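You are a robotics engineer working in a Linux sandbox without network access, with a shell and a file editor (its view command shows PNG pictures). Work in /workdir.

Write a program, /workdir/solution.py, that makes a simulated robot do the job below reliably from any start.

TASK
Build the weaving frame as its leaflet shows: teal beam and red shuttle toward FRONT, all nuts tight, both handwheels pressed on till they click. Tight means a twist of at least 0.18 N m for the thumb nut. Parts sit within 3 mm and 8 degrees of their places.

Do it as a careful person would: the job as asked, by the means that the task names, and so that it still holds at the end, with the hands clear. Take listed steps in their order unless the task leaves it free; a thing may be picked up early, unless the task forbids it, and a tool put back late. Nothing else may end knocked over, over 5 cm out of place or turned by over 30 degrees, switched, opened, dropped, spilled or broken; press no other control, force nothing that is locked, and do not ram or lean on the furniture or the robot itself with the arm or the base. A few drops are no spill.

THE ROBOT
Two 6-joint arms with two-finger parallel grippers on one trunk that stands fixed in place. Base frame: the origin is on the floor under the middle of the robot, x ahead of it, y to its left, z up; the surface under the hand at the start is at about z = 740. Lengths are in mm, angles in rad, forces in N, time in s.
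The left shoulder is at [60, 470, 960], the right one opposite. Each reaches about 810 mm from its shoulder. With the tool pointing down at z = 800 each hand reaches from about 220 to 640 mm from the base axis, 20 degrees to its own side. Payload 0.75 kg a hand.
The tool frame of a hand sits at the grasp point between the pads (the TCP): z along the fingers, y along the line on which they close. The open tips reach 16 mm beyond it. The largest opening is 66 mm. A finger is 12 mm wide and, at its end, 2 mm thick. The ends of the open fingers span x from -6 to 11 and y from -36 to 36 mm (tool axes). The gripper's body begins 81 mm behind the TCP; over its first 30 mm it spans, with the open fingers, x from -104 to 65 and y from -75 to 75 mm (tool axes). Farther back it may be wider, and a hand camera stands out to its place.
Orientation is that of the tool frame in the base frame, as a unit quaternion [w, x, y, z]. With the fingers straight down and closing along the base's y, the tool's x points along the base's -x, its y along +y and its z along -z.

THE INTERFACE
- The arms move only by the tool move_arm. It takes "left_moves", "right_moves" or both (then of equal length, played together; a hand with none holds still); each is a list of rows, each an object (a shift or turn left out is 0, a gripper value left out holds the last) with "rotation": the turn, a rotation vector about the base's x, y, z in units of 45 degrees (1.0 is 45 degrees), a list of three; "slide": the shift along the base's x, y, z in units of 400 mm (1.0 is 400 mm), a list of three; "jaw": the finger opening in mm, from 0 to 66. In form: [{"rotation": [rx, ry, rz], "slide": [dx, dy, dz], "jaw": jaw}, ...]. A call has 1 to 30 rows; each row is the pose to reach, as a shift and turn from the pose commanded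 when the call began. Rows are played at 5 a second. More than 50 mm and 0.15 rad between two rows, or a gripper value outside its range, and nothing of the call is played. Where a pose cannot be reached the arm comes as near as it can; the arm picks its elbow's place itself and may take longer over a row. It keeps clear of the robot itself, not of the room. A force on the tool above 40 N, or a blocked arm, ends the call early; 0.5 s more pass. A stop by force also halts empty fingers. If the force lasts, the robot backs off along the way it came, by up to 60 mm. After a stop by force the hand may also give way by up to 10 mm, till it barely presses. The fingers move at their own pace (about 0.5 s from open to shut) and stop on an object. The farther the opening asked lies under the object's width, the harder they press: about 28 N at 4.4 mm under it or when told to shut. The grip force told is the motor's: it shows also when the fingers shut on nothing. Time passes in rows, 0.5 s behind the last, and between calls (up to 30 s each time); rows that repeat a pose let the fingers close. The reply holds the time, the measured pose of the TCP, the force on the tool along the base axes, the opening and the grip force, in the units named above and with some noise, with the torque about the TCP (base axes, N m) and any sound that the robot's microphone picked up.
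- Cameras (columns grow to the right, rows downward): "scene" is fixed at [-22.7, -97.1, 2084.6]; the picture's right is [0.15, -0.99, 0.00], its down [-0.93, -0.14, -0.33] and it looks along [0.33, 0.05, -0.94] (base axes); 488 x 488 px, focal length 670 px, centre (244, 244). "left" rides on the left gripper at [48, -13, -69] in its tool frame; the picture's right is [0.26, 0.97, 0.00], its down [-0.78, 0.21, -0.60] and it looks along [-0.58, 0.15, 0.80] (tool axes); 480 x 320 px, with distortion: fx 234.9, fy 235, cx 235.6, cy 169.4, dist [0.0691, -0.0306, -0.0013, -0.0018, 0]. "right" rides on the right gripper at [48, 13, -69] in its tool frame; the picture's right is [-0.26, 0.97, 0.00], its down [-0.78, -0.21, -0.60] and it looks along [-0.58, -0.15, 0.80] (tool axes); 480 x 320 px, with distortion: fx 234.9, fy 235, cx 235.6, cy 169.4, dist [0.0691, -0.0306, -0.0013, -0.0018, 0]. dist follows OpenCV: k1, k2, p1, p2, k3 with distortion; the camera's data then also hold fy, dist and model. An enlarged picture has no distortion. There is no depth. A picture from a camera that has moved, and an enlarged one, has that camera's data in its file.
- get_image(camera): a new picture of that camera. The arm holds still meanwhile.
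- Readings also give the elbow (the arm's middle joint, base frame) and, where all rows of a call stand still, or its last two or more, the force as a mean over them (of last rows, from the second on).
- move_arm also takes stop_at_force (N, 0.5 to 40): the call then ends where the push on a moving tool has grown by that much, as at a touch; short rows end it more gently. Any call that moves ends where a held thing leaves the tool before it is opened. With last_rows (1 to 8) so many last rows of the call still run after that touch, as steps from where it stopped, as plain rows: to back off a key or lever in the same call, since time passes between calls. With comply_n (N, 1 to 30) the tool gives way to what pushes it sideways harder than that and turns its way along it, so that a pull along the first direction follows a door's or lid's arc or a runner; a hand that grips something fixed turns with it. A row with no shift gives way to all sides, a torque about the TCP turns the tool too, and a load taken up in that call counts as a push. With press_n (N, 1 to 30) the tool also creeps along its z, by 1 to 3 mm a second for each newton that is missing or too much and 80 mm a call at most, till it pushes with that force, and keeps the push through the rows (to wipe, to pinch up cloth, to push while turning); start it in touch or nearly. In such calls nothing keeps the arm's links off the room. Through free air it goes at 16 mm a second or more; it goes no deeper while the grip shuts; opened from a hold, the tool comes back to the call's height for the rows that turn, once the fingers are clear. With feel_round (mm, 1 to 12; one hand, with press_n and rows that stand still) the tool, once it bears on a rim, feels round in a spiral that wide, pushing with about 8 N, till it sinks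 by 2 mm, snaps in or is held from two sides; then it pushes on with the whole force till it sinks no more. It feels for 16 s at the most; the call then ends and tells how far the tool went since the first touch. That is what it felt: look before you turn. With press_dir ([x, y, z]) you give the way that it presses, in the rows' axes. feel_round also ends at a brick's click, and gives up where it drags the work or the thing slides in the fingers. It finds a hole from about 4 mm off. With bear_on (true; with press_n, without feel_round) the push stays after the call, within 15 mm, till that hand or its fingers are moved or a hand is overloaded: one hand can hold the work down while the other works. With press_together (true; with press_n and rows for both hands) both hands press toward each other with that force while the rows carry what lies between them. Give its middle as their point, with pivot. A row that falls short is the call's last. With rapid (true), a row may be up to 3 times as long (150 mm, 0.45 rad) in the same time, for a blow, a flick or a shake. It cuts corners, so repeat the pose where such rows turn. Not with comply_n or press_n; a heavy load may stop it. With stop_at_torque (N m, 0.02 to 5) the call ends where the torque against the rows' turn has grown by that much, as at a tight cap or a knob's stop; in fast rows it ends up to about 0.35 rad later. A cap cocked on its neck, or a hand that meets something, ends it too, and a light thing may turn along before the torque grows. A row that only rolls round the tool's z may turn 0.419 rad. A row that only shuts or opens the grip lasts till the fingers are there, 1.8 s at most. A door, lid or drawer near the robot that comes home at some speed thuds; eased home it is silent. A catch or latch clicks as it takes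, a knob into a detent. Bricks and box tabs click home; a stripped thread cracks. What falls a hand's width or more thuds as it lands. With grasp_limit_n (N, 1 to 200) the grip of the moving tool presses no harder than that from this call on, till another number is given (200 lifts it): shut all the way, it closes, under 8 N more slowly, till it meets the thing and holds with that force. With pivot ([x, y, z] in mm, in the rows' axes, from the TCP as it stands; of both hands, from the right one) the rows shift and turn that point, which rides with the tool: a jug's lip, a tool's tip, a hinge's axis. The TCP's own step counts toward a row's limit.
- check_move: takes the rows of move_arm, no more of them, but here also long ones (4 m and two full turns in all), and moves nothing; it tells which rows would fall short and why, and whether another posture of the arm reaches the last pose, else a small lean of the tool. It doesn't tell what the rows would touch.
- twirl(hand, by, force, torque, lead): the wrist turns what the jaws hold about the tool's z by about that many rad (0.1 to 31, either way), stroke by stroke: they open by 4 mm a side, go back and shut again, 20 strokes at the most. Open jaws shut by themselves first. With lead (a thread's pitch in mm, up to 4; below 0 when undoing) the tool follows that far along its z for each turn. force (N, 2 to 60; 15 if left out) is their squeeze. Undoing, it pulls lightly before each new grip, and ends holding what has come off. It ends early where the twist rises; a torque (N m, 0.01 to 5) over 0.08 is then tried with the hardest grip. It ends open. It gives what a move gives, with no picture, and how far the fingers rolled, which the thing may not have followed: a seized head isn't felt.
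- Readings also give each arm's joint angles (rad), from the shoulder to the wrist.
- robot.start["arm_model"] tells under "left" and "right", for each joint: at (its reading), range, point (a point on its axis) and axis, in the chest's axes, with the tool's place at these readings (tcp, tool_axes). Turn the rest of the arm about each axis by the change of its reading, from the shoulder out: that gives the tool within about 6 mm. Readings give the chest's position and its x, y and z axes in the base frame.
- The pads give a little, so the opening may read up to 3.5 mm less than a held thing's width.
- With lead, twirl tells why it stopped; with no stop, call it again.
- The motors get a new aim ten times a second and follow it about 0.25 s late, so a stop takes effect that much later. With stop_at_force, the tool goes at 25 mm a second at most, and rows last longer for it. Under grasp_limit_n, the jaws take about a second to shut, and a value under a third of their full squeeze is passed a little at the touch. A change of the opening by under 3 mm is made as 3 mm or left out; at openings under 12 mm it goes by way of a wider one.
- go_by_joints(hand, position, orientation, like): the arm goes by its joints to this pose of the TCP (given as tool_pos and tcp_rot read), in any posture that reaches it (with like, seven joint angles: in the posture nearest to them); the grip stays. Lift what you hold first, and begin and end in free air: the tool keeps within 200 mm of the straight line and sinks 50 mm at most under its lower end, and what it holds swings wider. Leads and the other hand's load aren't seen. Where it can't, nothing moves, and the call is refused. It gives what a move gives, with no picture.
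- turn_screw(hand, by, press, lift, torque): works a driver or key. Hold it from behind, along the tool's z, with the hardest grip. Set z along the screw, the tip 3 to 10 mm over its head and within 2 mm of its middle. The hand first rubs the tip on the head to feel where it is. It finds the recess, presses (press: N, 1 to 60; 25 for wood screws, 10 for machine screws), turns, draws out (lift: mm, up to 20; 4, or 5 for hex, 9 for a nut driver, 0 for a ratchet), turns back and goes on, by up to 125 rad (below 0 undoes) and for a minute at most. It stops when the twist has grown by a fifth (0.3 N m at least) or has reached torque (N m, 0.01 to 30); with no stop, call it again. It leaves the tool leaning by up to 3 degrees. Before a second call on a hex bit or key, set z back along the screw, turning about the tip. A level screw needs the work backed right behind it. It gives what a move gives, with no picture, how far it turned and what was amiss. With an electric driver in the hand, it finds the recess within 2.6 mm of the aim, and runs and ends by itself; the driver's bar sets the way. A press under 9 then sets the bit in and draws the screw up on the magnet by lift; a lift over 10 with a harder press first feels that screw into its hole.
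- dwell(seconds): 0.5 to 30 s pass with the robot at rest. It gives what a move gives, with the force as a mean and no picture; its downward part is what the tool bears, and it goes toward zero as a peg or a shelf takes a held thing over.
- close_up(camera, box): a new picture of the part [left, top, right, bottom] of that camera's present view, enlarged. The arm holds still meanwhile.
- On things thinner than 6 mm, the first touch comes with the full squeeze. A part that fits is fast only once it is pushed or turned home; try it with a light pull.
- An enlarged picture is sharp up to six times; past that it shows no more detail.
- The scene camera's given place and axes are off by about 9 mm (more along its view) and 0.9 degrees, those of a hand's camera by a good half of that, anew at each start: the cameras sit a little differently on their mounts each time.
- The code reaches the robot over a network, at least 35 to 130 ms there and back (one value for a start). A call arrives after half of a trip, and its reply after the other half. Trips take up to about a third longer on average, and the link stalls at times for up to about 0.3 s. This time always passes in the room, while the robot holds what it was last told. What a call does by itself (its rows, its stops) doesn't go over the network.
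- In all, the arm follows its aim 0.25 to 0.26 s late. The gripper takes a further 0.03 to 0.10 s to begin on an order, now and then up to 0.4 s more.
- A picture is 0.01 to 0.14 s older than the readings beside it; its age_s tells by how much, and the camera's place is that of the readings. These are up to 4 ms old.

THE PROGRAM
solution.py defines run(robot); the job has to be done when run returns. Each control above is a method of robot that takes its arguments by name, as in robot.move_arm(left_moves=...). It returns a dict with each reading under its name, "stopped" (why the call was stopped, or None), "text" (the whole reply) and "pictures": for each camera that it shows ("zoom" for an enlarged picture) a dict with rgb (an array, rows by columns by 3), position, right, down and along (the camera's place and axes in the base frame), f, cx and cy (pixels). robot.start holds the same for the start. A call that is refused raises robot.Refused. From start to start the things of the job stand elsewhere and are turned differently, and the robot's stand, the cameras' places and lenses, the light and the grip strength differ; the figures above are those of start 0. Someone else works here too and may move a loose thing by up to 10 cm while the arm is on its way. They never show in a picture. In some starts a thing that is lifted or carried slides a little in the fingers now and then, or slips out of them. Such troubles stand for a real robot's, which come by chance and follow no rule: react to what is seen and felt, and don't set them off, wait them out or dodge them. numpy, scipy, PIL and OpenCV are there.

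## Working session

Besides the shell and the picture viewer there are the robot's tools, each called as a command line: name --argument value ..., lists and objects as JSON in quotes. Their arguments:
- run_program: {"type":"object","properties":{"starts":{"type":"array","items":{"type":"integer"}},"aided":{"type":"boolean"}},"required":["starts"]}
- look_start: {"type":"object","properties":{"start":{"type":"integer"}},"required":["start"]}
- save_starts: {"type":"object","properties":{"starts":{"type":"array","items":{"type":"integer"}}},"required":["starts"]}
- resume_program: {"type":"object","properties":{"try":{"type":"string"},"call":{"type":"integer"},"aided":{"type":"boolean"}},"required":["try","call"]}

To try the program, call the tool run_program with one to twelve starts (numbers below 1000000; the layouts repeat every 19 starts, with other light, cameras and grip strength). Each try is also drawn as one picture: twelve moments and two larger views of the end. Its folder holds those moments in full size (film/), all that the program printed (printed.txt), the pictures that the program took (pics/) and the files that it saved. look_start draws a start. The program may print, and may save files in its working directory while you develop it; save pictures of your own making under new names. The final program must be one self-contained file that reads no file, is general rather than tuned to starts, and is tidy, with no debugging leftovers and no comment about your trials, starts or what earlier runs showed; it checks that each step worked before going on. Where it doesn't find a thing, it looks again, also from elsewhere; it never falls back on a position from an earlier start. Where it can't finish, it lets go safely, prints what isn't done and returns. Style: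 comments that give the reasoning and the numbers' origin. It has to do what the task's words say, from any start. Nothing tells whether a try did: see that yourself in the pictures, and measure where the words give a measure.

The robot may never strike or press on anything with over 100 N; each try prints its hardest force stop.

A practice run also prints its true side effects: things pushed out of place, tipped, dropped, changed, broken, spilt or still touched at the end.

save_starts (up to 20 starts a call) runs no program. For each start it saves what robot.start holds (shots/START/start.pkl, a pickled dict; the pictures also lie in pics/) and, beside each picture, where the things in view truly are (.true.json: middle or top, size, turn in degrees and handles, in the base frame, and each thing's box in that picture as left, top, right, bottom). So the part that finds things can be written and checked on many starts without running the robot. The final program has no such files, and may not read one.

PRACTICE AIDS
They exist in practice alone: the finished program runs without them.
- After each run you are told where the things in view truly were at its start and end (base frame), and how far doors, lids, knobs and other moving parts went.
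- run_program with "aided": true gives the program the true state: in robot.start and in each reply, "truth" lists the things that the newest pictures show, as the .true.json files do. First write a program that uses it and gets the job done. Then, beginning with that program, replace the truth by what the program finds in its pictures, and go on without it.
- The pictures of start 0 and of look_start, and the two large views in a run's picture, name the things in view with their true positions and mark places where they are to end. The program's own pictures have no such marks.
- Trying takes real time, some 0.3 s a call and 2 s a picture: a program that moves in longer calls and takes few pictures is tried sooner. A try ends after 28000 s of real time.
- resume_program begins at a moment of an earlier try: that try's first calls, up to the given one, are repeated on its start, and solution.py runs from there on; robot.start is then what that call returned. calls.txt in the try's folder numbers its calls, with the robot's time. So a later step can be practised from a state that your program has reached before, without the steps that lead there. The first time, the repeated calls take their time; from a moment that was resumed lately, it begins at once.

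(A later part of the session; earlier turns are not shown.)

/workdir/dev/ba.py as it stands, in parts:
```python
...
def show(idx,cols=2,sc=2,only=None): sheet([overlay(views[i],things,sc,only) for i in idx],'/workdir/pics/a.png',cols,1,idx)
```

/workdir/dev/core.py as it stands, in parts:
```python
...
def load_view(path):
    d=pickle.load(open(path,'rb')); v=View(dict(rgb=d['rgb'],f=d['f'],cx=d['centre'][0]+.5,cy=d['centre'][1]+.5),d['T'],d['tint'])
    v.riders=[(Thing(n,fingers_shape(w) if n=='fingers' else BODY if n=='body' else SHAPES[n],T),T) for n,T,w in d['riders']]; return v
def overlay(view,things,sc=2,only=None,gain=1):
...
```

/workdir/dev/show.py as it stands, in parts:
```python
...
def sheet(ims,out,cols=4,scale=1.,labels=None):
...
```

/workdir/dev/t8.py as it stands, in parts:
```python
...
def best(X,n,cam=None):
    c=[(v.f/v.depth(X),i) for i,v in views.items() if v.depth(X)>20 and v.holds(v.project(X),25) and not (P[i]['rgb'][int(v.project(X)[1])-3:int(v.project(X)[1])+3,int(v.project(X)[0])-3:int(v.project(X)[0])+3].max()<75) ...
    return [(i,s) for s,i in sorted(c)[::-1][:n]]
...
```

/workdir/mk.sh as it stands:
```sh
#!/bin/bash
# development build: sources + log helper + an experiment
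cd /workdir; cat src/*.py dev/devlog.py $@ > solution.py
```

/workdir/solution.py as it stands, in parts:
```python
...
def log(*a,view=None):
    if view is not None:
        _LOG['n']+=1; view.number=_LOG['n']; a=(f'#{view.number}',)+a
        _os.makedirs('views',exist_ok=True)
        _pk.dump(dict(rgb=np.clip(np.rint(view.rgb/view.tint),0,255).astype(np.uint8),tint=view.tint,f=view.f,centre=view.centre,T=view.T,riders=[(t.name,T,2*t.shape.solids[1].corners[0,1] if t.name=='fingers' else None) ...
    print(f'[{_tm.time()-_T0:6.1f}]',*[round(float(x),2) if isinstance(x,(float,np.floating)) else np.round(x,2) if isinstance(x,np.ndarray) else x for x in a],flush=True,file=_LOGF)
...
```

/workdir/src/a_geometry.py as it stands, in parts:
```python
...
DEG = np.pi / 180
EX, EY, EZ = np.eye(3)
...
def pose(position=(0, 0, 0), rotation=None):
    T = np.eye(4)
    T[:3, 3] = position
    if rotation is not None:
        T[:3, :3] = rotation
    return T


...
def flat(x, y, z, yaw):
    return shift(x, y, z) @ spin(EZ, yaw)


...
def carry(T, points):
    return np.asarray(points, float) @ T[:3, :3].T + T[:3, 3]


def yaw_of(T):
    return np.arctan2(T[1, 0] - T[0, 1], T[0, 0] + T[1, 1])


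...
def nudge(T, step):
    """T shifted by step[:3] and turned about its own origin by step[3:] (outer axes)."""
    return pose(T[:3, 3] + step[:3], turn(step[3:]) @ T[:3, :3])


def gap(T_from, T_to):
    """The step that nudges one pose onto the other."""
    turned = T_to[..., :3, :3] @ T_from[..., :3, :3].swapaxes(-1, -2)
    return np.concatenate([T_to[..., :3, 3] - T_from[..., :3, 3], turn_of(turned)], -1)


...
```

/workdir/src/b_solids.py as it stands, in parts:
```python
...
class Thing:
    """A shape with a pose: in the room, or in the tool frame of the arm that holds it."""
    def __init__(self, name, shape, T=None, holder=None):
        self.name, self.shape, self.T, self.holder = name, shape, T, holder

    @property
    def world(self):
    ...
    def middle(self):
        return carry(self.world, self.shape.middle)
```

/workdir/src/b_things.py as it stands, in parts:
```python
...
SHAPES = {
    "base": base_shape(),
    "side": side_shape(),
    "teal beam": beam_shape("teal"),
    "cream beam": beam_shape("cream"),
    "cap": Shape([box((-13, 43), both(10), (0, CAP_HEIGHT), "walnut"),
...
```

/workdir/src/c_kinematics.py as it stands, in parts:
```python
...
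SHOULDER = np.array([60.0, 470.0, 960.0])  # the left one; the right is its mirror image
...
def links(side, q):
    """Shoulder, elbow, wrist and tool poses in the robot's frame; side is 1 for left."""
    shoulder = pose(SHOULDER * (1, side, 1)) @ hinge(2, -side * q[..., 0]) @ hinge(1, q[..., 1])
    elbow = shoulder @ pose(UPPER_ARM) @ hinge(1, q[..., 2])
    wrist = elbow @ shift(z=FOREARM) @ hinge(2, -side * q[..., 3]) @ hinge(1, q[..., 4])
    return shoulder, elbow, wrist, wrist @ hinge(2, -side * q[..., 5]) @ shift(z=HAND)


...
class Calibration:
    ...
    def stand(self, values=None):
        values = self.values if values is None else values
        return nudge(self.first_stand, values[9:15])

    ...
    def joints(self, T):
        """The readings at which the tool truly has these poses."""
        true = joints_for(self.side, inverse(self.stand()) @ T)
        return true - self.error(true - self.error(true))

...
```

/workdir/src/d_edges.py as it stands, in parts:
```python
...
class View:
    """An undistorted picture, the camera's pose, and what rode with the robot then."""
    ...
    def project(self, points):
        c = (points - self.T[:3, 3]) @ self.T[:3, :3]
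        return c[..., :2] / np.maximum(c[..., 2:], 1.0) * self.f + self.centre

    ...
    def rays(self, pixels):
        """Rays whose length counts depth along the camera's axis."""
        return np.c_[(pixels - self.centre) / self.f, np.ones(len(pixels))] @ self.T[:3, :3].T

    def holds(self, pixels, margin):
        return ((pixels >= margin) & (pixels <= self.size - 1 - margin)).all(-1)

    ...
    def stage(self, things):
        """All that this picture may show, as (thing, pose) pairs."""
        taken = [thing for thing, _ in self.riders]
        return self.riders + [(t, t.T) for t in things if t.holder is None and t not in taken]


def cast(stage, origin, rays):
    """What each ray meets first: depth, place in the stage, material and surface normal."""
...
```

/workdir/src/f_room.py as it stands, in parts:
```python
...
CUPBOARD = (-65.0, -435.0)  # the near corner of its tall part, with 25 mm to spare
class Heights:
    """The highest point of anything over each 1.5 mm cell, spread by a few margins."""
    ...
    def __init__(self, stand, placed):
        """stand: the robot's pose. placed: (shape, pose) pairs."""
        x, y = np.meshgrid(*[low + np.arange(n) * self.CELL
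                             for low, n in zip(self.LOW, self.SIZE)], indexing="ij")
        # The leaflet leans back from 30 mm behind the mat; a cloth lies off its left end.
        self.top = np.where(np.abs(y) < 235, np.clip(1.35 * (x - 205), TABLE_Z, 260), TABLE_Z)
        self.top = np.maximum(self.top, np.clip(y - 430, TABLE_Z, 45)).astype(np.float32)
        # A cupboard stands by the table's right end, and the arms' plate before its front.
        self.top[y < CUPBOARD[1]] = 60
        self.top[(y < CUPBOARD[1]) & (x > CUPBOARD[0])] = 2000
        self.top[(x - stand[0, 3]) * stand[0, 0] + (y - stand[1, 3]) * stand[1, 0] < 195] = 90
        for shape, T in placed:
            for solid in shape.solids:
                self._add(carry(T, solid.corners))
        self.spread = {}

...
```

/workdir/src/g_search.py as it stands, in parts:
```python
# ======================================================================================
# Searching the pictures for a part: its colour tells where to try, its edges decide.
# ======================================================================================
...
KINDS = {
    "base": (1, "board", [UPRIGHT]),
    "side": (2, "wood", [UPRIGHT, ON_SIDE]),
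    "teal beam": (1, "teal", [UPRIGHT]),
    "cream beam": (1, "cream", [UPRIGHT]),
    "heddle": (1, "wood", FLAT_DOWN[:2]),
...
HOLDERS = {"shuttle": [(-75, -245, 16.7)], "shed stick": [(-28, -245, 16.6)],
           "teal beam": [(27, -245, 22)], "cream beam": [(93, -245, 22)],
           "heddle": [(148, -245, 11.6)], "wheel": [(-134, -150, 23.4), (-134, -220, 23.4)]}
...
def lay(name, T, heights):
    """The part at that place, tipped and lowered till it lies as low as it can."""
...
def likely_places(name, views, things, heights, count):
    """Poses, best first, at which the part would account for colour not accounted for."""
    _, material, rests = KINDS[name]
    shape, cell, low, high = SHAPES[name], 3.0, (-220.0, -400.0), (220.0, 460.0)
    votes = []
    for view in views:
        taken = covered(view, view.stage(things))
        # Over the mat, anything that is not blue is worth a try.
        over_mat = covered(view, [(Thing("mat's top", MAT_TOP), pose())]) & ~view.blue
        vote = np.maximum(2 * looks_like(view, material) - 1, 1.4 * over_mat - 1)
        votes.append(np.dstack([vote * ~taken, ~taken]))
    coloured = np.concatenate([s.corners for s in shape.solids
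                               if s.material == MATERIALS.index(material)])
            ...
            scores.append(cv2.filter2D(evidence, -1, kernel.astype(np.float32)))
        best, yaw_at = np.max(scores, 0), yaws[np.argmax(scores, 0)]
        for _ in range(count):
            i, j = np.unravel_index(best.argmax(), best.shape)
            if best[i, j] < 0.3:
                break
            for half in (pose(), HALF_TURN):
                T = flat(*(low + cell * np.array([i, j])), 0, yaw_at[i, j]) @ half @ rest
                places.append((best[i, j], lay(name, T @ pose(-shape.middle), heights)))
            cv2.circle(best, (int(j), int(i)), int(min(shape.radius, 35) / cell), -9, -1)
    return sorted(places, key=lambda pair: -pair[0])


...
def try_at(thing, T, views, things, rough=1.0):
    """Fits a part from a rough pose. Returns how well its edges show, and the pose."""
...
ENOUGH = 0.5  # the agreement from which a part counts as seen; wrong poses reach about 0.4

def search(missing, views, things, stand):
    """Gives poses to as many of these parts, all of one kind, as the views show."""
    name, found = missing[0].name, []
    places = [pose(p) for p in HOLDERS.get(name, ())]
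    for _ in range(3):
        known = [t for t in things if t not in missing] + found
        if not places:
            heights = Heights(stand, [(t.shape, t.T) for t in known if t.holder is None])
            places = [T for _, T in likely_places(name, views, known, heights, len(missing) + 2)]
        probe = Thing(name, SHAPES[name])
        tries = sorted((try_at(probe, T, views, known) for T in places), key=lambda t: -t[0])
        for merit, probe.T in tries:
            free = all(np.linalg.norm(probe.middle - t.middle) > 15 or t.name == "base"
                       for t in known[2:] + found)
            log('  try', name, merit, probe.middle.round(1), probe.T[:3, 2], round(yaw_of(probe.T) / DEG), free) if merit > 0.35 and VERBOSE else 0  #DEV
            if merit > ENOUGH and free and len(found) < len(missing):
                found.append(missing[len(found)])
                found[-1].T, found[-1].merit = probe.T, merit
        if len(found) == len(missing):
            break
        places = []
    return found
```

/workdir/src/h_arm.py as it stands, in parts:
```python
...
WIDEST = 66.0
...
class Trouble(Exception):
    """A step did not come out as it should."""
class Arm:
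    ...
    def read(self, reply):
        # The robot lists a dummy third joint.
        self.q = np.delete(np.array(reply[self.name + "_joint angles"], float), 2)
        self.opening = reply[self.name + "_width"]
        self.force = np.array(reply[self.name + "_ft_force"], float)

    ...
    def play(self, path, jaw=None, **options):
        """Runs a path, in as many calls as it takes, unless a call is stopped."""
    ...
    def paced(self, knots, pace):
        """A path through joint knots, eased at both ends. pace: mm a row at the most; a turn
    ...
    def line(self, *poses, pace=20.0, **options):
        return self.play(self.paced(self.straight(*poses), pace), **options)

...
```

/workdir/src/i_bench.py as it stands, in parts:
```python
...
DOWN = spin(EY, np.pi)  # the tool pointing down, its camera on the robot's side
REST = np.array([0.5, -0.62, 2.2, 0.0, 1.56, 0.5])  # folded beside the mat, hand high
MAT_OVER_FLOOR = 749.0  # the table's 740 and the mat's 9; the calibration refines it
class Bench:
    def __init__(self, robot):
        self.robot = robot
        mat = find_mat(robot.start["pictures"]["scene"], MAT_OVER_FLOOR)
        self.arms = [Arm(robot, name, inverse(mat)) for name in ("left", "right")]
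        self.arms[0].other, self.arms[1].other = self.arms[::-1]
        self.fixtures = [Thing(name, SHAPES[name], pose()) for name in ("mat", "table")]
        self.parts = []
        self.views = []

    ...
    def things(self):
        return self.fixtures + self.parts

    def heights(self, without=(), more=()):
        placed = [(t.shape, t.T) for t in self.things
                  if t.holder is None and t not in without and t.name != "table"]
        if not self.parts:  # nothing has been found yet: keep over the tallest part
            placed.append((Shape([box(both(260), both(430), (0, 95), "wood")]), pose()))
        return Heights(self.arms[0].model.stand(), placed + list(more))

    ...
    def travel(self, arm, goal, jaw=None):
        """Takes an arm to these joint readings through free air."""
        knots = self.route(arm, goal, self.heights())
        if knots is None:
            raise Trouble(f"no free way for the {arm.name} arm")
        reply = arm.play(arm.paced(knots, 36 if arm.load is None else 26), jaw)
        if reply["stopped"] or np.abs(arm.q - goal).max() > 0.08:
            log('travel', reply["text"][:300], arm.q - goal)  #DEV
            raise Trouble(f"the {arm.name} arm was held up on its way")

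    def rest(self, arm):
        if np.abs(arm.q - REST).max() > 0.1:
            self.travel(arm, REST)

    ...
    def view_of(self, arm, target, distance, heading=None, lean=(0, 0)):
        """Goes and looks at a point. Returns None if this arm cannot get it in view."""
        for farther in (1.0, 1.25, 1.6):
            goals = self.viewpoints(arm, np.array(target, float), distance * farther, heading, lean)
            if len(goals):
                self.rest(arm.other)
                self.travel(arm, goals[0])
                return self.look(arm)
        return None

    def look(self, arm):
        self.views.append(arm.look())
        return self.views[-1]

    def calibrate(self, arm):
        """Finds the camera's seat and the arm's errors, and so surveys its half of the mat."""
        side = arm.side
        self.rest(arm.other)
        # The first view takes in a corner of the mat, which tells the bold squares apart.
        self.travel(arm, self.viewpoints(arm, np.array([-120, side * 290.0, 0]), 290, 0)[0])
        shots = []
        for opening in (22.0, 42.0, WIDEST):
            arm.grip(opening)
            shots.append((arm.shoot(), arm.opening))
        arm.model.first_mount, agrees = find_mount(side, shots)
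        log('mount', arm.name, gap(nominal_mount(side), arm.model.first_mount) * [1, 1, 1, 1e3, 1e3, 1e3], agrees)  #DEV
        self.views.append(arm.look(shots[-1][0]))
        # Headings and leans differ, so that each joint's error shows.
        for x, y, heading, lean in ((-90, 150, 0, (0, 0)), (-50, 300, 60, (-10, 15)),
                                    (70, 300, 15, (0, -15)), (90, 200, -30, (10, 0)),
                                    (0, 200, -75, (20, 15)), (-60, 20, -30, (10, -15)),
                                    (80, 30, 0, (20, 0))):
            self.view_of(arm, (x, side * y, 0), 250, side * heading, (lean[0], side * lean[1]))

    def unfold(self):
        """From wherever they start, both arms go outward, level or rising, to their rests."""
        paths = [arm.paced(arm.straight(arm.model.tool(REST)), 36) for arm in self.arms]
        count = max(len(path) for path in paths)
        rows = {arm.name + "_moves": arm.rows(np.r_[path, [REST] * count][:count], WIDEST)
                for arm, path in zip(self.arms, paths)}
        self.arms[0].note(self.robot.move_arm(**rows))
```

View /workdir/pics/a.png

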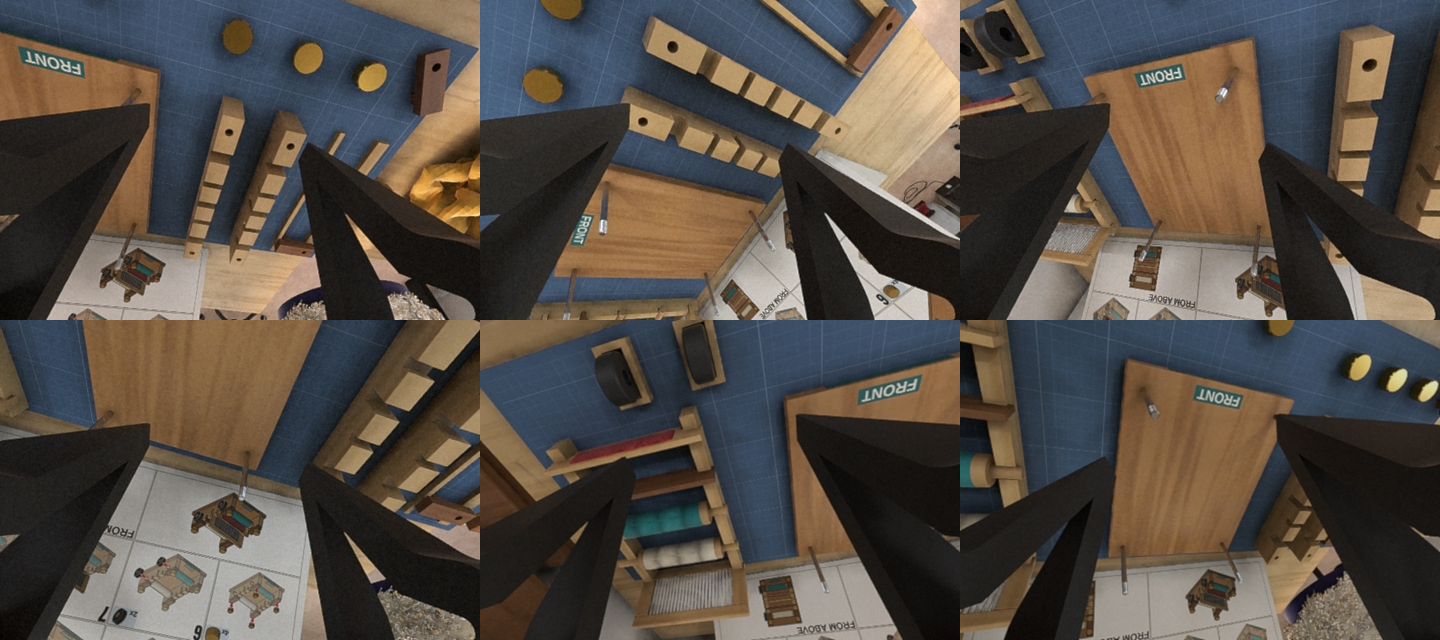

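```bash
cd /workdir && python3 - <<'EOF'
p='src/g_search.py'; s=open(p).read()
s=s.replace('''    shape, cell, low, high = SHAPES[name], 3.0, (-220.0, -400.0), (220.0, 460.0)
''','''    shape, cell = SHAPES[name], 3.0
    # The yellow cloth, off the mat's left end, would pass for brass.
    low, high = (-220.0, -400.0), (220.0, 400.0 if name == "nut" else 460.0)
''')
a=s.index('def search(')
s=s[:a]+'''def search(missing, views, things, stand):
    """Gives poses to as many of these parts, all of one kind, as the views show."""
    name, found = missing[0].name, []
    probe = Thing(name, SHAPES[name])
    for rough in (0, 1, 2):
        known = [t for t in things if t not in missing] + found
        if rough:
            heights = Heights(stand, [(t.shape, t.T) for t in known if t.holder is None])
            places = likely_places(name, views, known, heights, len(missing) - len(found) + rough)
        else:
            places = [pose(p) for p in HOLDERS.get(name, ())]
        tries = [try_at(probe, T, views, known, max(rough, 1)) for T in places]
        # A second go, from where the first ended, catches parts that were only half met.
        tries += [try_at(probe, T, views, known) for merit, T in tries if 0.3 < merit < 0.75]
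        for merit, probe.T in sorted(tries, key=lambda pair: -pair[0]):
            free = all(np.linalg.norm(probe.middle - t.middle) > 15 for t in known + found
                       if t.name not in ("mat", "table", "base"))
            if merit > ENOUGH and free and len(found) < len(missing):
                found.append(missing[len(found)])
                found[-1].T = probe.T
                found[-1].merit = merit  #DEV
        if len(found) == len(missing):
            break
    return found
'''
s=s.replace("    return sorted(places, key=lambda pair: -pair[0])","    return places").replace('''places.append((best[i, j], lay(name, T @ pose(-shape.middle), heights)))''','''places.append(lay(name, T @ pose(-shape.middle), heights))''')
s=s.replace('"""Poses, best first, at which','"""Poses at which')
open(p,'w').write(s)

p='src/b_solids.py'; s=open(p).read()
s=s.replace('''        self.name, self.shape, self.T, self.holder = name, shape, T, holder
''','''        self.name, self.shape, self.T, self.holder = name, shape, T, holder
        self.seat = None  # its place in the frame, once it is there
''')
open(p,'w').write(s)

p='src/f_room.py'; s=open(p).read()
s=s.replace('''        self.top[(y < CUPBOARD[1]) & (x > CUPBOARD[0])] = 2000
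        self.top[(x - stand[0, 3]) * stand[0, 0] + (y - stand[1, 3]) * stand[1, 0] < 195] = 90
''','''        ahead = (x - stand[0, 3]) * stand[0, 0] + (y - stand[1, 3]) * stand[1, 0]
        self.top[(y < CUPBOARD[1]) & (x > CUPBOARD[0]) & (ahead > 335)] = 2000
        self.top[ahead < 195] = 90
''')
open(p,'w').write(s)

p='src/i_bench.py'; s=open(p).read()
s=s.replace("REST = np.array([0.5, -0.62, 2.2, 0.0, 1.56, 0.5])","REST = np.array([0.7, -0.62, 2.2, 0.0, 1.56, 0.7])")
s=s.replace('''        return self.fixtures + self.parts
''','''        return self.fixtures + [part for part in self.parts if part.T is not None]
''')
s=s.replace('''        if not self.parts:  # nothing has been found yet: keep over the tallest part
''','''        if any(part.T is None for part in self.parts):  # then keep over the tallest of them
''')
s=s.replace('''        self.parts = []
''','''        self.parts = [Thing(name, SHAPES[name]) for name, kind in KINDS.items()
                      for _ in range(kind[0])]
        self.base = self.parts[0]
''')
s=s.replace('''        reply = arm.play(arm.paced(knots, 36 if arm.load is None else 26), jaw)
''','''        arm.bias = pose()
        reply = arm.play(arm.paced(knots, 36 if arm.load is None else 26), jaw)
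''')
s=s.replace('''                self.travel(arm, goals[0])
                return self.look(arm)''','''                self.travel(arm, goals[0], WIDEST if arm.load is None else None)
                return self.look(arm)''')
s=s.replace('''        self.views.append(arm.look(shots[-1][0]))
''','''        if not arm.look(shots[-1][0]).placed:
            for distance, heading in ((220, 0), (200, 30), (240, -30), (170, 0)):
                view = self.view_of(arm, (-125, side * 305, 0), distance, side * heading)
                if view is not None and self.views.pop().placed:
                    break
            else:
                raise Trouble(f"the {arm.name} hand's camera does not make out the mat's grid")
''')
s=s.replace('''        for x, y, heading, lean in ((-90, 150, 0, (0, 0)), (-50, 300, 60, (-10, 15)),
                                    (70, 300, 15, (0, -15)), (90, 200, -30, (10, 0)),
                                    (0, 200, -75, (20, 15)), (-60, 20, -30, (10, -15)),
                                    (80, 30, 0, (20, 0))):
''','''        for x, y, heading, lean in ((-110, 200, 0, (0, 0)), (-70, 320, 60, (-10, 15)),
                                    (70, 320, 15, (0, -15)), (90, 200, -30, (10, 0)),
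                                    (0, 200, -75, (20, 15)), (-120, 50, -30, (10, -15)),
                                    (60, 30, 0, (20, 0))):
''')
s+='''
    def nearest_arms(self, point):
        """The arms that have empty hands, the nearer one first."""
        shoulders = {arm: carry(arm.model.stand(), SHOULDER * (1, arm.side, 1)) for arm in self.arms}
        return sorted((arm for arm in self.arms if arm.load is None),
                      key=lambda arm: np.linalg.norm(shoulders[arm] - point))

    def look_at(self, point, distance, heading=None):
        for arm in self.nearest_arms(point):
            view = self.view_of(arm, point, distance, heading)
            if view is not None:
                return view
        return None

    def find_all(self, views, near=None):
        """Finds the parts whose places are unknown. While some stay missing, it goes and
        looks where the views show least, first round the place where they last were."""
        spots = np.array(list(itertools.product(range(-180, 181, 30), range(-360, 421, 30), [0.0])))
        wanted = np.ones(len(spots))
        if near is not None:
            wanted += 8 * (np.linalg.norm((spots - near)[:, :2], axis=1) < 130)
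        close = np.linalg.norm(spots[:, None] - spots, axis=2) < 75
        views, counted = list(views), 0
        for round_ in range(16):
            for name in KINDS:
                missing = [part for part in self.parts if part.name == name and part.T is None]
                if missing and views:
                    for part in search(missing, views, self.things, self.arms[0].model.stand()):
                        log('found', name, part.merit, part.middle.round(1), part.T[:3, 2], round(yaw_of(part.T) / DEG))  #DEV
            missing = [part.name for part in self.parts if part.T is None]
            if not missing:
                return
            for view in views[counted:]:
                depth, pixels = view.depth(spots), view.project(spots)
                met = cast(view.stage(self.things), view.T[:3, 3], view.rays(pixels))[0]
                wanted[view.holds(pixels, 15) & (met > depth - 25) & (depth < 380)] *= 0.3
            counted = len(views)
            spot = np.argmax(close @ wanted)
            wanted[close[spot]] *= 0.5
            view = self.look_at(spots[spot], 230, (0, 50, -50)[round_ % 3])
            views += [view] * (view is not None)
        raise Trouble("not to be found: " + ", ".join(missing))

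    def survey(self):
        self.unfold()
        for arm in self.arms:
            self.calibrate(arm)
        self.find_all(self.views)
'''
open(p,'w').write(s)
EOF
cat > dev/devlog.py <<'EOF'
import pickle as _pk, time as _tm, os as _os
np.set_printoptions(suppress=True,linewidth=200)
_LOGF=open('log.txt','w'); _T0=_tm.time(); _LOG=dict(n=0,calls=0,clock=0.,last=None)
def log(*a,view=None):
    if view is not None:
        _LOG['n']+=1; view.number=_LOG['n']; a=(f'#{view.number}',)+a
        _os.makedirs('views',exist_ok=True)
        b=_LOG.get('bench')
        _pk.dump(dict(rgb=cv2.imencode('.png',np.clip(np.rint(view.rgb/view.tint),0,255).astype(np.uint8))[1],tint=view.tint,f=view.f,centre=view.centre,T=view.T,
          things=[(t.name,t.T) for t in b.things if t.holder is None] if b else [],
          riders=[(t.name,T,2*t.shape.solids[1].corners[0,1] if t.name=='fingers' else None) for t,T in view.riders]),open(f'views/{view.number:03d}.pkl','wb'))
    print(f'[{_LOG["calls"]} {_LOG["clock"]:.0f}s {_tm.time()-_T0:.0f}]',*[round(float(x),2) if isinstance(x,(float,np.floating)) else np.round(x,2) if isinstance(x,np.ndarray) else x for x in a],flush=True,file=_LOGF)
class _Counted:
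    def __init__(s,r): s.r=r; s.start=r.start; s.Refused=r.Refused
    def __getattr__(s,k):
        def f(**kw):
            rep=getattr(s.r,k)(**kw); _LOG['calls']+=1; _LOG['clock']=rep.get('clock',_LOG['clock']); _LOG['last']=rep
            if rep.get('stopped') or 'ound' in rep['text'] or k=='twirl': log('   >>',k,repr(rep.get('stopped')),[l for l in rep['text'].splitlines() if not l.startswith(('left_','right_','chest','clock'))])
            return rep
        return f
def checkpoint(b):
    _os.makedirs('state',exist_ok=True)
    d=dict(calls=_LOG['calls'],parts=[{k:(v.name if k=='holder' and v else v) for k,v in p.__dict__.items() if k!='shape'} for p in b.parts],
      arms=[dict(model=a.model.__dict__,aim=a.aim,bias=a.bias,tint=a.tint,q=a.q) for a in b.arms],
      extra={k:v for k,v in b.__dict__.items() if isinstance(v,(np.ndarray,int,float))})
    _pk.dump(d,open(f'state/{_LOG["calls"]}.pkl','wb')); log('CHECKPOINT',_LOG['calls'])
def restore(cls,robot,path):
    d=_pk.load(open(path,'rb')); robot.start['pictures']={'scene':None}
    g=globals(); old=g['find_mat']; g['find_mat']=lambda *a:pose((480,0,749)); b=cls(robot); g['find_mat']=old
    for a,s in zip(b.arms,d['arms']):
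        a.model.__dict__.update(s['model']); a.aim,a.bias,a.tint,a.q=s['aim'],s['bias'],s['tint'],s['q']
    for p,s in zip(b.parts,d['parts']):
        p.__dict__.update(s)
        if p.holder: p.holder=[a for a in b.arms if a.name==p.holder][0]; p.holder.load=p
    b.__dict__.update(d['extra']); _LOG['calls']=d['calls']; _LOG['bench']=b
    return b
EOF
python3 - <<'EOF'
p='/workdir/dev/core.py'; s=open(p).read()
s=s.replace("    d=pickle.load(open(path,'rb')); v=View(","    d=pickle.load(open(path,'rb')); d['rgb']=cv2.imdecode(d['rgb'],1) if d['rgb'].ndim<3 else d['rgb']; v=View(")
s=s.replace("for n,T,w in d['riders']]; return v","for n,T,w in d['riders']]; v.things=[Thing(n,SHAPES[n],T) for n,T in d.get('things',[])]; return v")
open(p,'w').write(s)
EOF
cat > dev/v.py <<'EOF'
# usage: v.py run n n n ... [s=scale] [raw] : overlays of what the program believed when it took these views
from core import *
run=glob.glob('/workdir/runs/'+sys.argv[1]+'*')[0]; ns=[int(a) for a in sys.argv[2:] if a.isdigit()]
sc=([float(a[2:]) for a in sys.argv if a.startswith('s=')]+[1.5 if len(ns)<=4 else 1])[0]
ims=[]
for n in ns:
    v=load_view(f'{run}/views/{n:03d}.pkl'); g=min(2,110/np.median(v.rgb)) if np.median(v.rgb)<110 else 1
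    ims.append(cv2.resize(np.clip(v.rgb*g,0,255).astype(np.uint8),None,fx=sc,fy=sc,interpolation=cv2.INTER_CUBIC) if 'raw' in sys.argv else overlay(v,v.things,sc=sc,gain=g,only=list(KINDS)))
sheet(ims,'/workdir/pics/a.png',cols=max(1,int(1500/(480*sc))),labels=ns)
EOF
cat > dev/e11.py <<'EOF'
def run(robot):
    b=Bench(_Counted(robot)); _LOG['bench']=b; b.survey(); checkpoint(b)
    arm=b.arms[0]; b.rest(arm.other); rng=np.random.default_rng(0)
    for x,y in ((-20,100),(60,140)):
        T0=flat(x,y,125,0)@DOWN
        b.travel(arm,arm.model.joints(T0)); log('arrive',gap(arm.tool,T0)*[1,1,1,1e3,1e3,1e3])
        for k in range(7):
            T=nudge(T0,np.r_[rng.normal(0,2,3),rng.normal(0,.005,3)])
            for j in range(3):
                arm.line(T); log(k,j,gap(arm.tool,T)*[1,1,1,1e3,1e3,1e3],(arm.model.joints(T)-arm.q)*1e3,arm.force)
EOF
./mk.sh dev/e11.py
```

```text
(no output)
```

run_program --starts '[8]'

```text
start 8: the program ran to its end; ended at 112 s after 89 calls; force stops 0; side effects: none; picture: runs/012_start8/film.png
truly, at the start (base frame, mm): frame base middle [415.0, 20.0, 790.0], turned -90.0 degrees; frame side middle [420.0, 175.0, 771.0], turned -91.0 degrees; frame side middle [420.0, 237.0, 771.0], turned -89.0 degrees; teal cloth beam middle [407.0, -232.0, 771.0], turned 0.0 degrees; cream warp beam middle [473.0, -232.0, 771.0], turned 0.0 degrees; bearing cap middle [320.0, 298.0, 760.0], turned -103.0 degrees; bearing cap middle [505.0, 404.0, 750.0], turned 76.0 degrees; bearing cap middle [397.0, 361.0, 760.0], turned 168.0 degrees; bearing cap middle [523.0, 290.0, 759.0], turned -51.0 degrees; heddle middle [528.0, -225.0, 796.0], turned -90.0 degrees; shed stick middle [352.0, -225.0, 773.0],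 turned -90.0 degrees; red stick shuttle middle [305.0, -225.0, 773.0], turned -90.0 degrees; handwheel middle [246.0, -130.0, 772.0], turned -161.0 degrees; handwheel middle [246.0, -200.0, 772.0], turned -161.0 degrees; thumb nut middle [255.0, 290.0, 757.0], turned -90.0 degrees; thumb nut middle [255.0, 228.0, 757.0], turned -90.0 degrees
truly, at the end (base frame, mm): frame base middle [415.0, 20.0, 790.0], turned -90.0 degrees; frame side middle [420.0, 175.0, 771.0], turned -91.0 degrees; frame side middle [420.0, 237.0, 771.0], turned -89.0 degrees; teal cloth beam middle [407.0, -232.0, 771.0], turned 0.0 degrees; cream warp beam middle [473.0, -232.0, 771.0], turned 0.0 degrees; bearing cap middle [320.0, 298.0, 760.0], turned -103.0 degrees; bearing cap middle [505.0, 404.0, 750.0], turned 76.0 degrees; bearing cap middle [397.0, 361.0, 760.0], turned 168.0 degrees; bearing cap middle [523.0, 290.0, 759.0], turned -51.0 degrees; heddle middle [528.0, -225.0, 796.0], turned -90.0 degrees; shed stick middle [352.0, -225.0, 773.0], turned -90.0 degrees; red stick shuttle middle [305.0, -225.0, 773.0], turned -90.0 degrees; handwheel middle [246.0, -130.0, 772.0], turned -161.0 degrees; handwheel middle [246.0, -200.0, 772.0], turned -161.0 degrees; thumb nut middle [255.0, 290.0, 757.0], turned -90.0 degrees; thumb nut middle [255.0, 228.0, 757.0], turned -90.0 degrees
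```

```bash
cd /workdir && cut -c1-170 runs/012_start8/log.txt | grep -v '#'
```

```text
[8 8s 8] mount left [-4.59  2.28  4.43 -2.76 -3.32 -7.22] 0.96
[30 37s 35] mount right [-2.82  5.01 -0.69  8.82 -4.95  6.66] 0.95
[44 57s 54] found base 0.81 [35.   0.  40.9] [ 0. -0.  1.] 0
[44 57s 56] found side 1.0 [ 39.9 155.3  22.4] [0. 0. 1.] -1
[44 57s 56] found side 0.91 [ 40.  217.4  22.3] [ 0.   -0.01  1.  ] -179
[44 57s 56] found teal beam 0.75 [  27.2 -251.1   21.8] [-0.  0.  1.] 0
[44 57s 56] found cream beam 0.86 [  93.1 -251.1   21.7] [-0.02  0.    1.  ] 0
[44 57s 56] found heddle 0.66 [ 147.9 -244.6   46.7] [-0.01  0.    1.  ] 0
[44 57s 56] found shuttle 0.63 [ -75.2 -244.5   24.6] [0. 0. 1.] 0
[44 57s 56] found shed stick 0.91 [ -27.9 -244.9   24.3] [-0.01 -0.    1.  ] 0
[44 57s 56] found wheel 0.66 [-133.9 -150.1   22.9] [-0.    0.02  1.  ] 0
[44 57s 56] found wheel 0.56 [-134.2 -220.2   23.2] [-0. -0.  1.] -1
[44 57s 58] found nut 0.78 [-124.9  208.4    7.6] [0.01 0.01 1.  ] 1
[44 57s 58] found nut 0.77 [-124.    32.2    8.2] [ 0.   -0.01  1.  ] 178
[44 57s 58] found nut 0.77 [-124.9  270.     8.5] [-0.  0.  1.] -178
[44 57s 58] found nut 0.74 [-125.   146.1    8. ] [ 0. -0.  1.] -2
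[44 57s 65] found cap 0.99 [124.8 383.9   0.9] [0.15 0.99 0.02] 171
[44 57s 65] found cap 0.98 [ 17.3 340.9  10.5] [0.   0.11 0.99] 78
[44 57s 65] found cap 0.91 [143.1 270.3   9.9] [ 0.   -0.06  1.  ] -141
[44 57s 65] found cap 0.89 [-59.5 278.6  10.9] [0.01 0.01 1.  ] 167
[44 57s 65] CHECKPOINT 44
[46 76s 78] arrive [  0.9   -3.32   9.3  -13.75 -10.09  -6.86]
[47 77s 79] 0 0 [ -1.05  -1.05   6.65 -13.15  -6.68  -1.07] [  1.76 -17.86   5.95   3.85  -2.43  -0.98] [-0.6  1.  -2.3]
[48 77s 79] 0 1 [-0.06 -0.1   1.68 -1.74  3.08  1.92] [-1.24 -1.86 -3.05  3.85  5.57 -0.98] [ 3.5 -4.1 -0.1]
[49 78s 80] 0 2 [ 0.62  1.86 -1.99  7.94 -0.56 -0.3 ] [-1.24  3.14  1.95 -6.15  0.57  1.02] [-0.4  0.  -2.2]
[50 79s 81] 1 0 [-0.17  0.47 -1.01  0.72  2.46  7.37] [-0.99  1.32  1.47  1.47 -0.64  5.78] [-0.8 -0.5  0.8]
[51 80s 82] 1 1 [ 0.31  0.21  0.07  1.35  1.73 -0.04] [-0.99  1.32 -2.53  0.47  3.36 -1.22] [ 1.1 -0.5  1.4]
[52 81s 82] 1 2 [-0.15  2.38 -1.54  5.67 -1.72 -2.58] [-0.99 -1.68  8.47 -5.53 -3.64 -1.22] [-2.5  3.3  0.3]
[53 82s 83] 2 0 [-2.01 -1.73  2.22 -1.77 -1.83 -6.34] [ 5.9  -4.69 -0.22 -0.29  2.39 -0.34] [ 3.7 -3.4 -1. ]
[54 82s 84] 2 1 [ 0.68 -0.2  -1.12 -2.13  4.89 -0.77] [-3.1   4.31 -3.22  5.71  0.39 -6.34] [ 3.5 -2.6 -0.8]
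[55 84s 84] 2 2 [ 2.71  2.45 -1.4   7.69 -2.15  1.6 ] [-5.1   4.31 -2.22 -7.29  2.39 -0.34] [-2.5  2.5 -0.4]
[56 84s 85] 3 0 [-0.59 -0.03  0.16  0.7  -0.87  5.85] [ 1.48 -1.33  1.7  -1.21 -0.35  7.85] [-2.8  3.5  0.2]
[57 85s 86] 3 1 [-1.65 -0.73  0.69 -1.88  5.29 -0.15] [ 1.48 -1.33 -0.3   5.79  3.65 -1.15] [ 2.2 -1.6  0.1]
[58 86s 86] 3 2 [  1.56  -1.68   0.68  -6.61 -10.68  -4.45] [  1.48  -1.33  -0.3   -4.21 -10.35  -1.15] [ 0.8  0.2 -1.1]
[59 87s 87] 4 0 [-0.2   2.64 -1.64 11.19  2.35 -0.71] [-1.03  1.88  2.74 -6.12  5.38  0.87] [-1.7  1.5  0.6]
[60 88s 88] 4 1 [ 0.03 -0.1  -0.15 -2.47  1.34  6.12] [-1.03 -0.12  0.74  2.88 -1.62  3.87] [ 0.9 -0.9  1.3]
[61 88s 88] 4 2 [ 1.24  0.45  0.67  1.69 -3.49 -1.84] [-1.03 -0.12 -2.26 -4.12  1.38 -1.13] [-0.2  0.2  1.6]
[62 89s 89] 5 0 [-1.3  -2.74  1.82 -6.94 -3.03 -4.35] [ 5.07 -3.25 -1.18  2.42 -2.79 -0.32] [-0.3 -0.2 -2.2]
[63 90s 90] 5 1 [ 0.89  2.91 -1.75  3.83  1.36  2.92] [-4.93 -0.25  6.82 -1.58 -2.79 -1.32] [ 0.7  0.6 -1.5]
[64 91s 90] 5 2 [ 0.96  2.26 -1.8   8.02  7.25  3.78] [-4.93  5.75 -3.18  0.42  8.21 -1.32] [ 3.5 -4.8 -0.6]
[65 92s 91] 6 0 [ 0.49  0.42 -1.29  0.42  3.77  2.52] [-2.54  3.47 -1.2   2.87  0.45 -1.21] [-2.3  3.2 -0.1]
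[66 93s 92] 6 1 [ 0.87  1.37 -0.8   1.06 -1.6  -3.59] [-2.54 -0.53  3.8  -2.13 -3.55 -5.21] [-3.2  4.3 -0.4]
[67 93s 92] 6 2 [-2.16 -0.59 -0.53 -0.82  5.13  1.35] [ 2.46 -0.53  2.8   4.87  0.45  1.79] [ 0.6 -1.6  1. ]
[68 95s 94] arrive [ 0.08 -1.68 -1.26  4.45 -5.92 -0.98]
[69 96s 94] 0 0 [-1.22 -1.57  0.85 -2.22 -3.51  1.22] [ 4.2  -3.74  3.58 -0.46 -3.98  5.56] [-4.8  4.  -1. ]
[70 97s 95] 0 1 [ -2.38  -1.12   1.42   0.59   3.12 -10.12] [ 4.2  -3.74  1.58  1.54  5.02 -6.44] [ 3.9 -2.6 -0.5]
[71 98s 96] 0 2 [-0.29 -1.1   1.75  1.98 -5.66 -9.56] [ 4.2  -2.74 -1.42 -5.46  1.02 -3.44] [ 2.9 -2.6 -0.8]
[72 98s 96] 1 0 [-0.28  0.75  1.95 -2.32 -5.34 -0.33] [-0.2  -8.48  7.98 -1.61 -5.12  0.01] [ 4.6 -2.9 -1.6]
[73 99s 97] 1 1 [-1.03 -0.1   0.46 -1.73  4.42  1.76] [-0.2  -1.48  0.98  4.39  2.88  0.01] [ 5.2 -2.6 -0.8]
[74 100s 97] 1 2 [ 1.91  0.66 -0.55  6.54 -4.67  4.15] [-0.2   4.52 -6.02 -8.61  1.88  7.01] [ 3.9 -3.  -1. ]
[75 101s 98] 2 0 [ 0.26 -1.04 -1.18  1.58  2.42 -2.87] [ 1.17  6.22 -6.64  0.36  3.29 -1.86] [ 3.9 -3.6  0. ]
[76 102s 99] 2 1 [ 0.63 -0.56 -1.74 -0.53  2.83  4.82] [-0.83  6.22 -4.64  2.36  0.29  3.14] [-3.8  3.6  0.2]
[77 102s 100] 2 2 [ 0.45  1.75 -2.31 10.44  2.89 -3.41] [-0.83  6.22 -2.64 -6.64  5.29 -1.86] [-0.5  2.1 -0.2]
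[78 103s 100] 3 0 [ 3.1   0.75  0.86  4.25 -7.45  2.35] [-1.91  3.27 -8.83 -8.54  2.48  3.41] [-5.4  3.6 -0.3]
[79 104s 101] 3 1 [ 0.22  1.41 -1.17  0.44 -1.75  1.79] [-1.91 -1.73  7.17 -1.54 -6.52  0.41] [-4.8  2.6 -0.7]
[80 105s 101] 3 2 [ 0.22  1.41 -1.17  0.44 -1.76 -0.21] [-1.91 -1.73  7.17 -1.54 -6.52 -1.59] [ 2.9 -1.3  0.4]
[81 106s 102] 4 0 [ 0.95  0.92  1.7  -2.83 -0.97 -0.59] [-3.31 -3.24 -0.38  1.76  1.13 -4.53] [ 3.3 -3.1 -0.5]
[82 107s 103] 4 1 [  0.24  -1.55   1.69   2.16 -11.15   0.56] [ 5.69 -3.24 -0.38 -9.24 -3.87  9.47] [ 2.7 -1.9 -0.4]
[83 107s 104] 4 2 [-2.29 -2.89  0.74 -3.84  2.41  0.47] [ 5.69 -1.24 -0.38  4.76  1.13  4.47] [ 2.4 -1.3 -1.5]
[84 108s 104] 5 0 [-1.71 -0.29 -1.98  0.29  4.21  0.09] [ 1.64  0.88  5.48  2.56 -2.9   0.88] [-2.3  1.4 -1.7]
[85 109s 105] 5 1 [ 0.93  1.51  0.54  8.33 -2.34 -6.71] [-0.36  0.88 -3.52 -8.44  6.1  -4.12] [ 1.9 -1.8  1.2]
[86 110s 105] 5 2 [-0.21 -0.21 -0.01 -0.94  2.66  2.12] [-0.36  0.88 -1.52  2.56  2.1   0.88] [-3.5  3.  -0.9]
[87 111s 106] 6 0 [ 1.2   2.36  0.3  -0.01  0.97  0.06] [-5.55 -1.71  1.87  0.71  0.57 -5.74] [ 4.8 -4.  -1.1]
[88 112s 107] 6 1 [ 0.52 -1.08  0.11  0.66 -8.55  1.56] [ 3.45 -0.71  0.87 -6.29 -6.43  7.26] [ 4.  -3.  -1.5]
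[89 112s 107] 6 2 [-1.06 -0.54 -0.87  4.06  0.25  2.61] [ 3.45  1.29  0.87 -3.29  0.57  7.26] [ 3.2 -2.6 -1. ]
```

```bash
cd /workdir && cat > dev/e12.py <<'EOF'
def run(robot):
    b=restore(Bench,_Counted(robot),'/workdir/runs/012_start8/state/44.pkl'); r=b.robot
    arm=b.arms[0]; b.rest(arm.other)
    T0=flat(-20,100,125,0)@DOWN
    b.travel(arm,arm.model.joints(T0)); log('arrive',gap(arm.tool,T0)*[1,1,1,1e3,1e3,1e3]); log(_LOG['last']['text'])
    D=[]; cum=np.zeros(3)
    def rec(tag,rep):
        arm.read(rep); D.append((tag,cum.copy(),rep['left_tool_pos'],rep['left_tcp_rot'],arm.q.copy(),arm.force.copy()))
        log(tag,cum,np.array(rep['left_tool_pos'])-D[0][2],links(1,arm.q)[3][:3,3]-D[0][2],((arm.q-D[0][4])*1e3).round(),arm.force)
    def mv(d,n=1):
        cum[:]+=d; rec('mv',r.move_arm(left_moves=[dict(slide=list(np.array(d)/400))]*n))
    rec('dw',r.dwell(seconds=.5))
    for k in range(3): rec('dw',r.dwell(seconds=1))
    for k in range(4): mv([0,0,0])
    for ax in (EZ,EX):
        for k in range(9): mv(ax*1.5)
        for k in range(14): mv(-ax*1.5)
        for k in range(2): mv([0,0,0],3)
    _pk.dump(D,open('D.pkl','wb'))
EOF
./mk.sh dev/e12.py
```

```text
(no output)
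```

resume_program --try "012_start8" --call 44

```text
start 8: the program ran to its end; ended at 115 s after 60 calls; force stops 0; side effects: none; picture: runs/013_start8/film.png
truly, at the start (base frame, mm): frame base middle [415.0, 20.0, 790.0], turned -90.0 degrees; frame side middle [420.0, 175.0, 771.0], turned -91.0 degrees; frame side middle [420.0, 237.0, 771.0], turned -89.0 degrees; teal cloth beam middle [407.0, -232.0, 771.0], turned 0.0 degrees; cream warp beam middle [473.0, -232.0, 771.0], turned 0.0 degrees; bearing cap middle [320.0, 298.0, 760.0], turned -103.0 degrees; bearing cap middle [505.0, 404.0, 750.0], turned 76.0 degrees; bearing cap middle [397.0, 361.0, 760.0], turned 168.0 degrees; bearing cap middle [523.0, 290.0, 759.0], turned -51.0 degrees; heddle middle [528.0, -225.0, 796.0], turned -90.0 degrees; shed stick middle [352.0, -225.0, 773.0], turned -90.0 degrees; red stick shuttle middle [305.0, -225.0, 773.0], turned -90.0 degrees; handwheel middle [246.0, -130.0, 772.0], turned -161.0 degrees; handwheel middle [246.0, -200.0, 772.0], turned -161.0 degrees; thumb nut middle [255.0, 290.0, 757.0], turned -90.0 degrees; thumb nut middle [255.0, 228.0, 757.0], turned -90.0 degrees
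truly, at the end (base frame, mm): frame base middle [415.0, 20.0, 790.0], turned -90.0 degrees; frame side middle [420.0, 175.0, 771.0], turned -91.0 degrees; frame side middle [420.0, 237.0, 771.0], turned -89.0 degrees; teal cloth beam middle [407.0, -232.0, 771.0], turned 0.0 degrees; cream warp beam middle [473.0, -232.0, 771.0], turned 0.0 degrees; bearing cap middle [320.0, 298.0, 760.0], turned -103.0 degrees; bearing cap middle [505.0, 404.0, 750.0], turned 76.0 degrees; bearing cap middle [397.0, 361.0, 760.0], turned 168.0 degrees; bearing cap middle [523.0, 290.0, 759.0], turned -51.0 degrees; heddle middle [528.0, -225.0, 796.0], turned -90.0 degrees; shed stick middle [352.0, -225.0, 773.0], turned -90.0 degrees; red stick shuttle middle [305.0, -225.0, 773.0], turned -90.0 degrees; handwheel middle [246.0, -130.0, 772.0], turned -161.0 degrees; handwheel middle [246.0, -200.0, 772.0], turned -161.0 degrees; thumb nut middle [255.0, 290.0, 757.0], turned -90.0 degrees; thumb nut middle [255.0, 228.0, 757.0], turned -90.0 degrees
```

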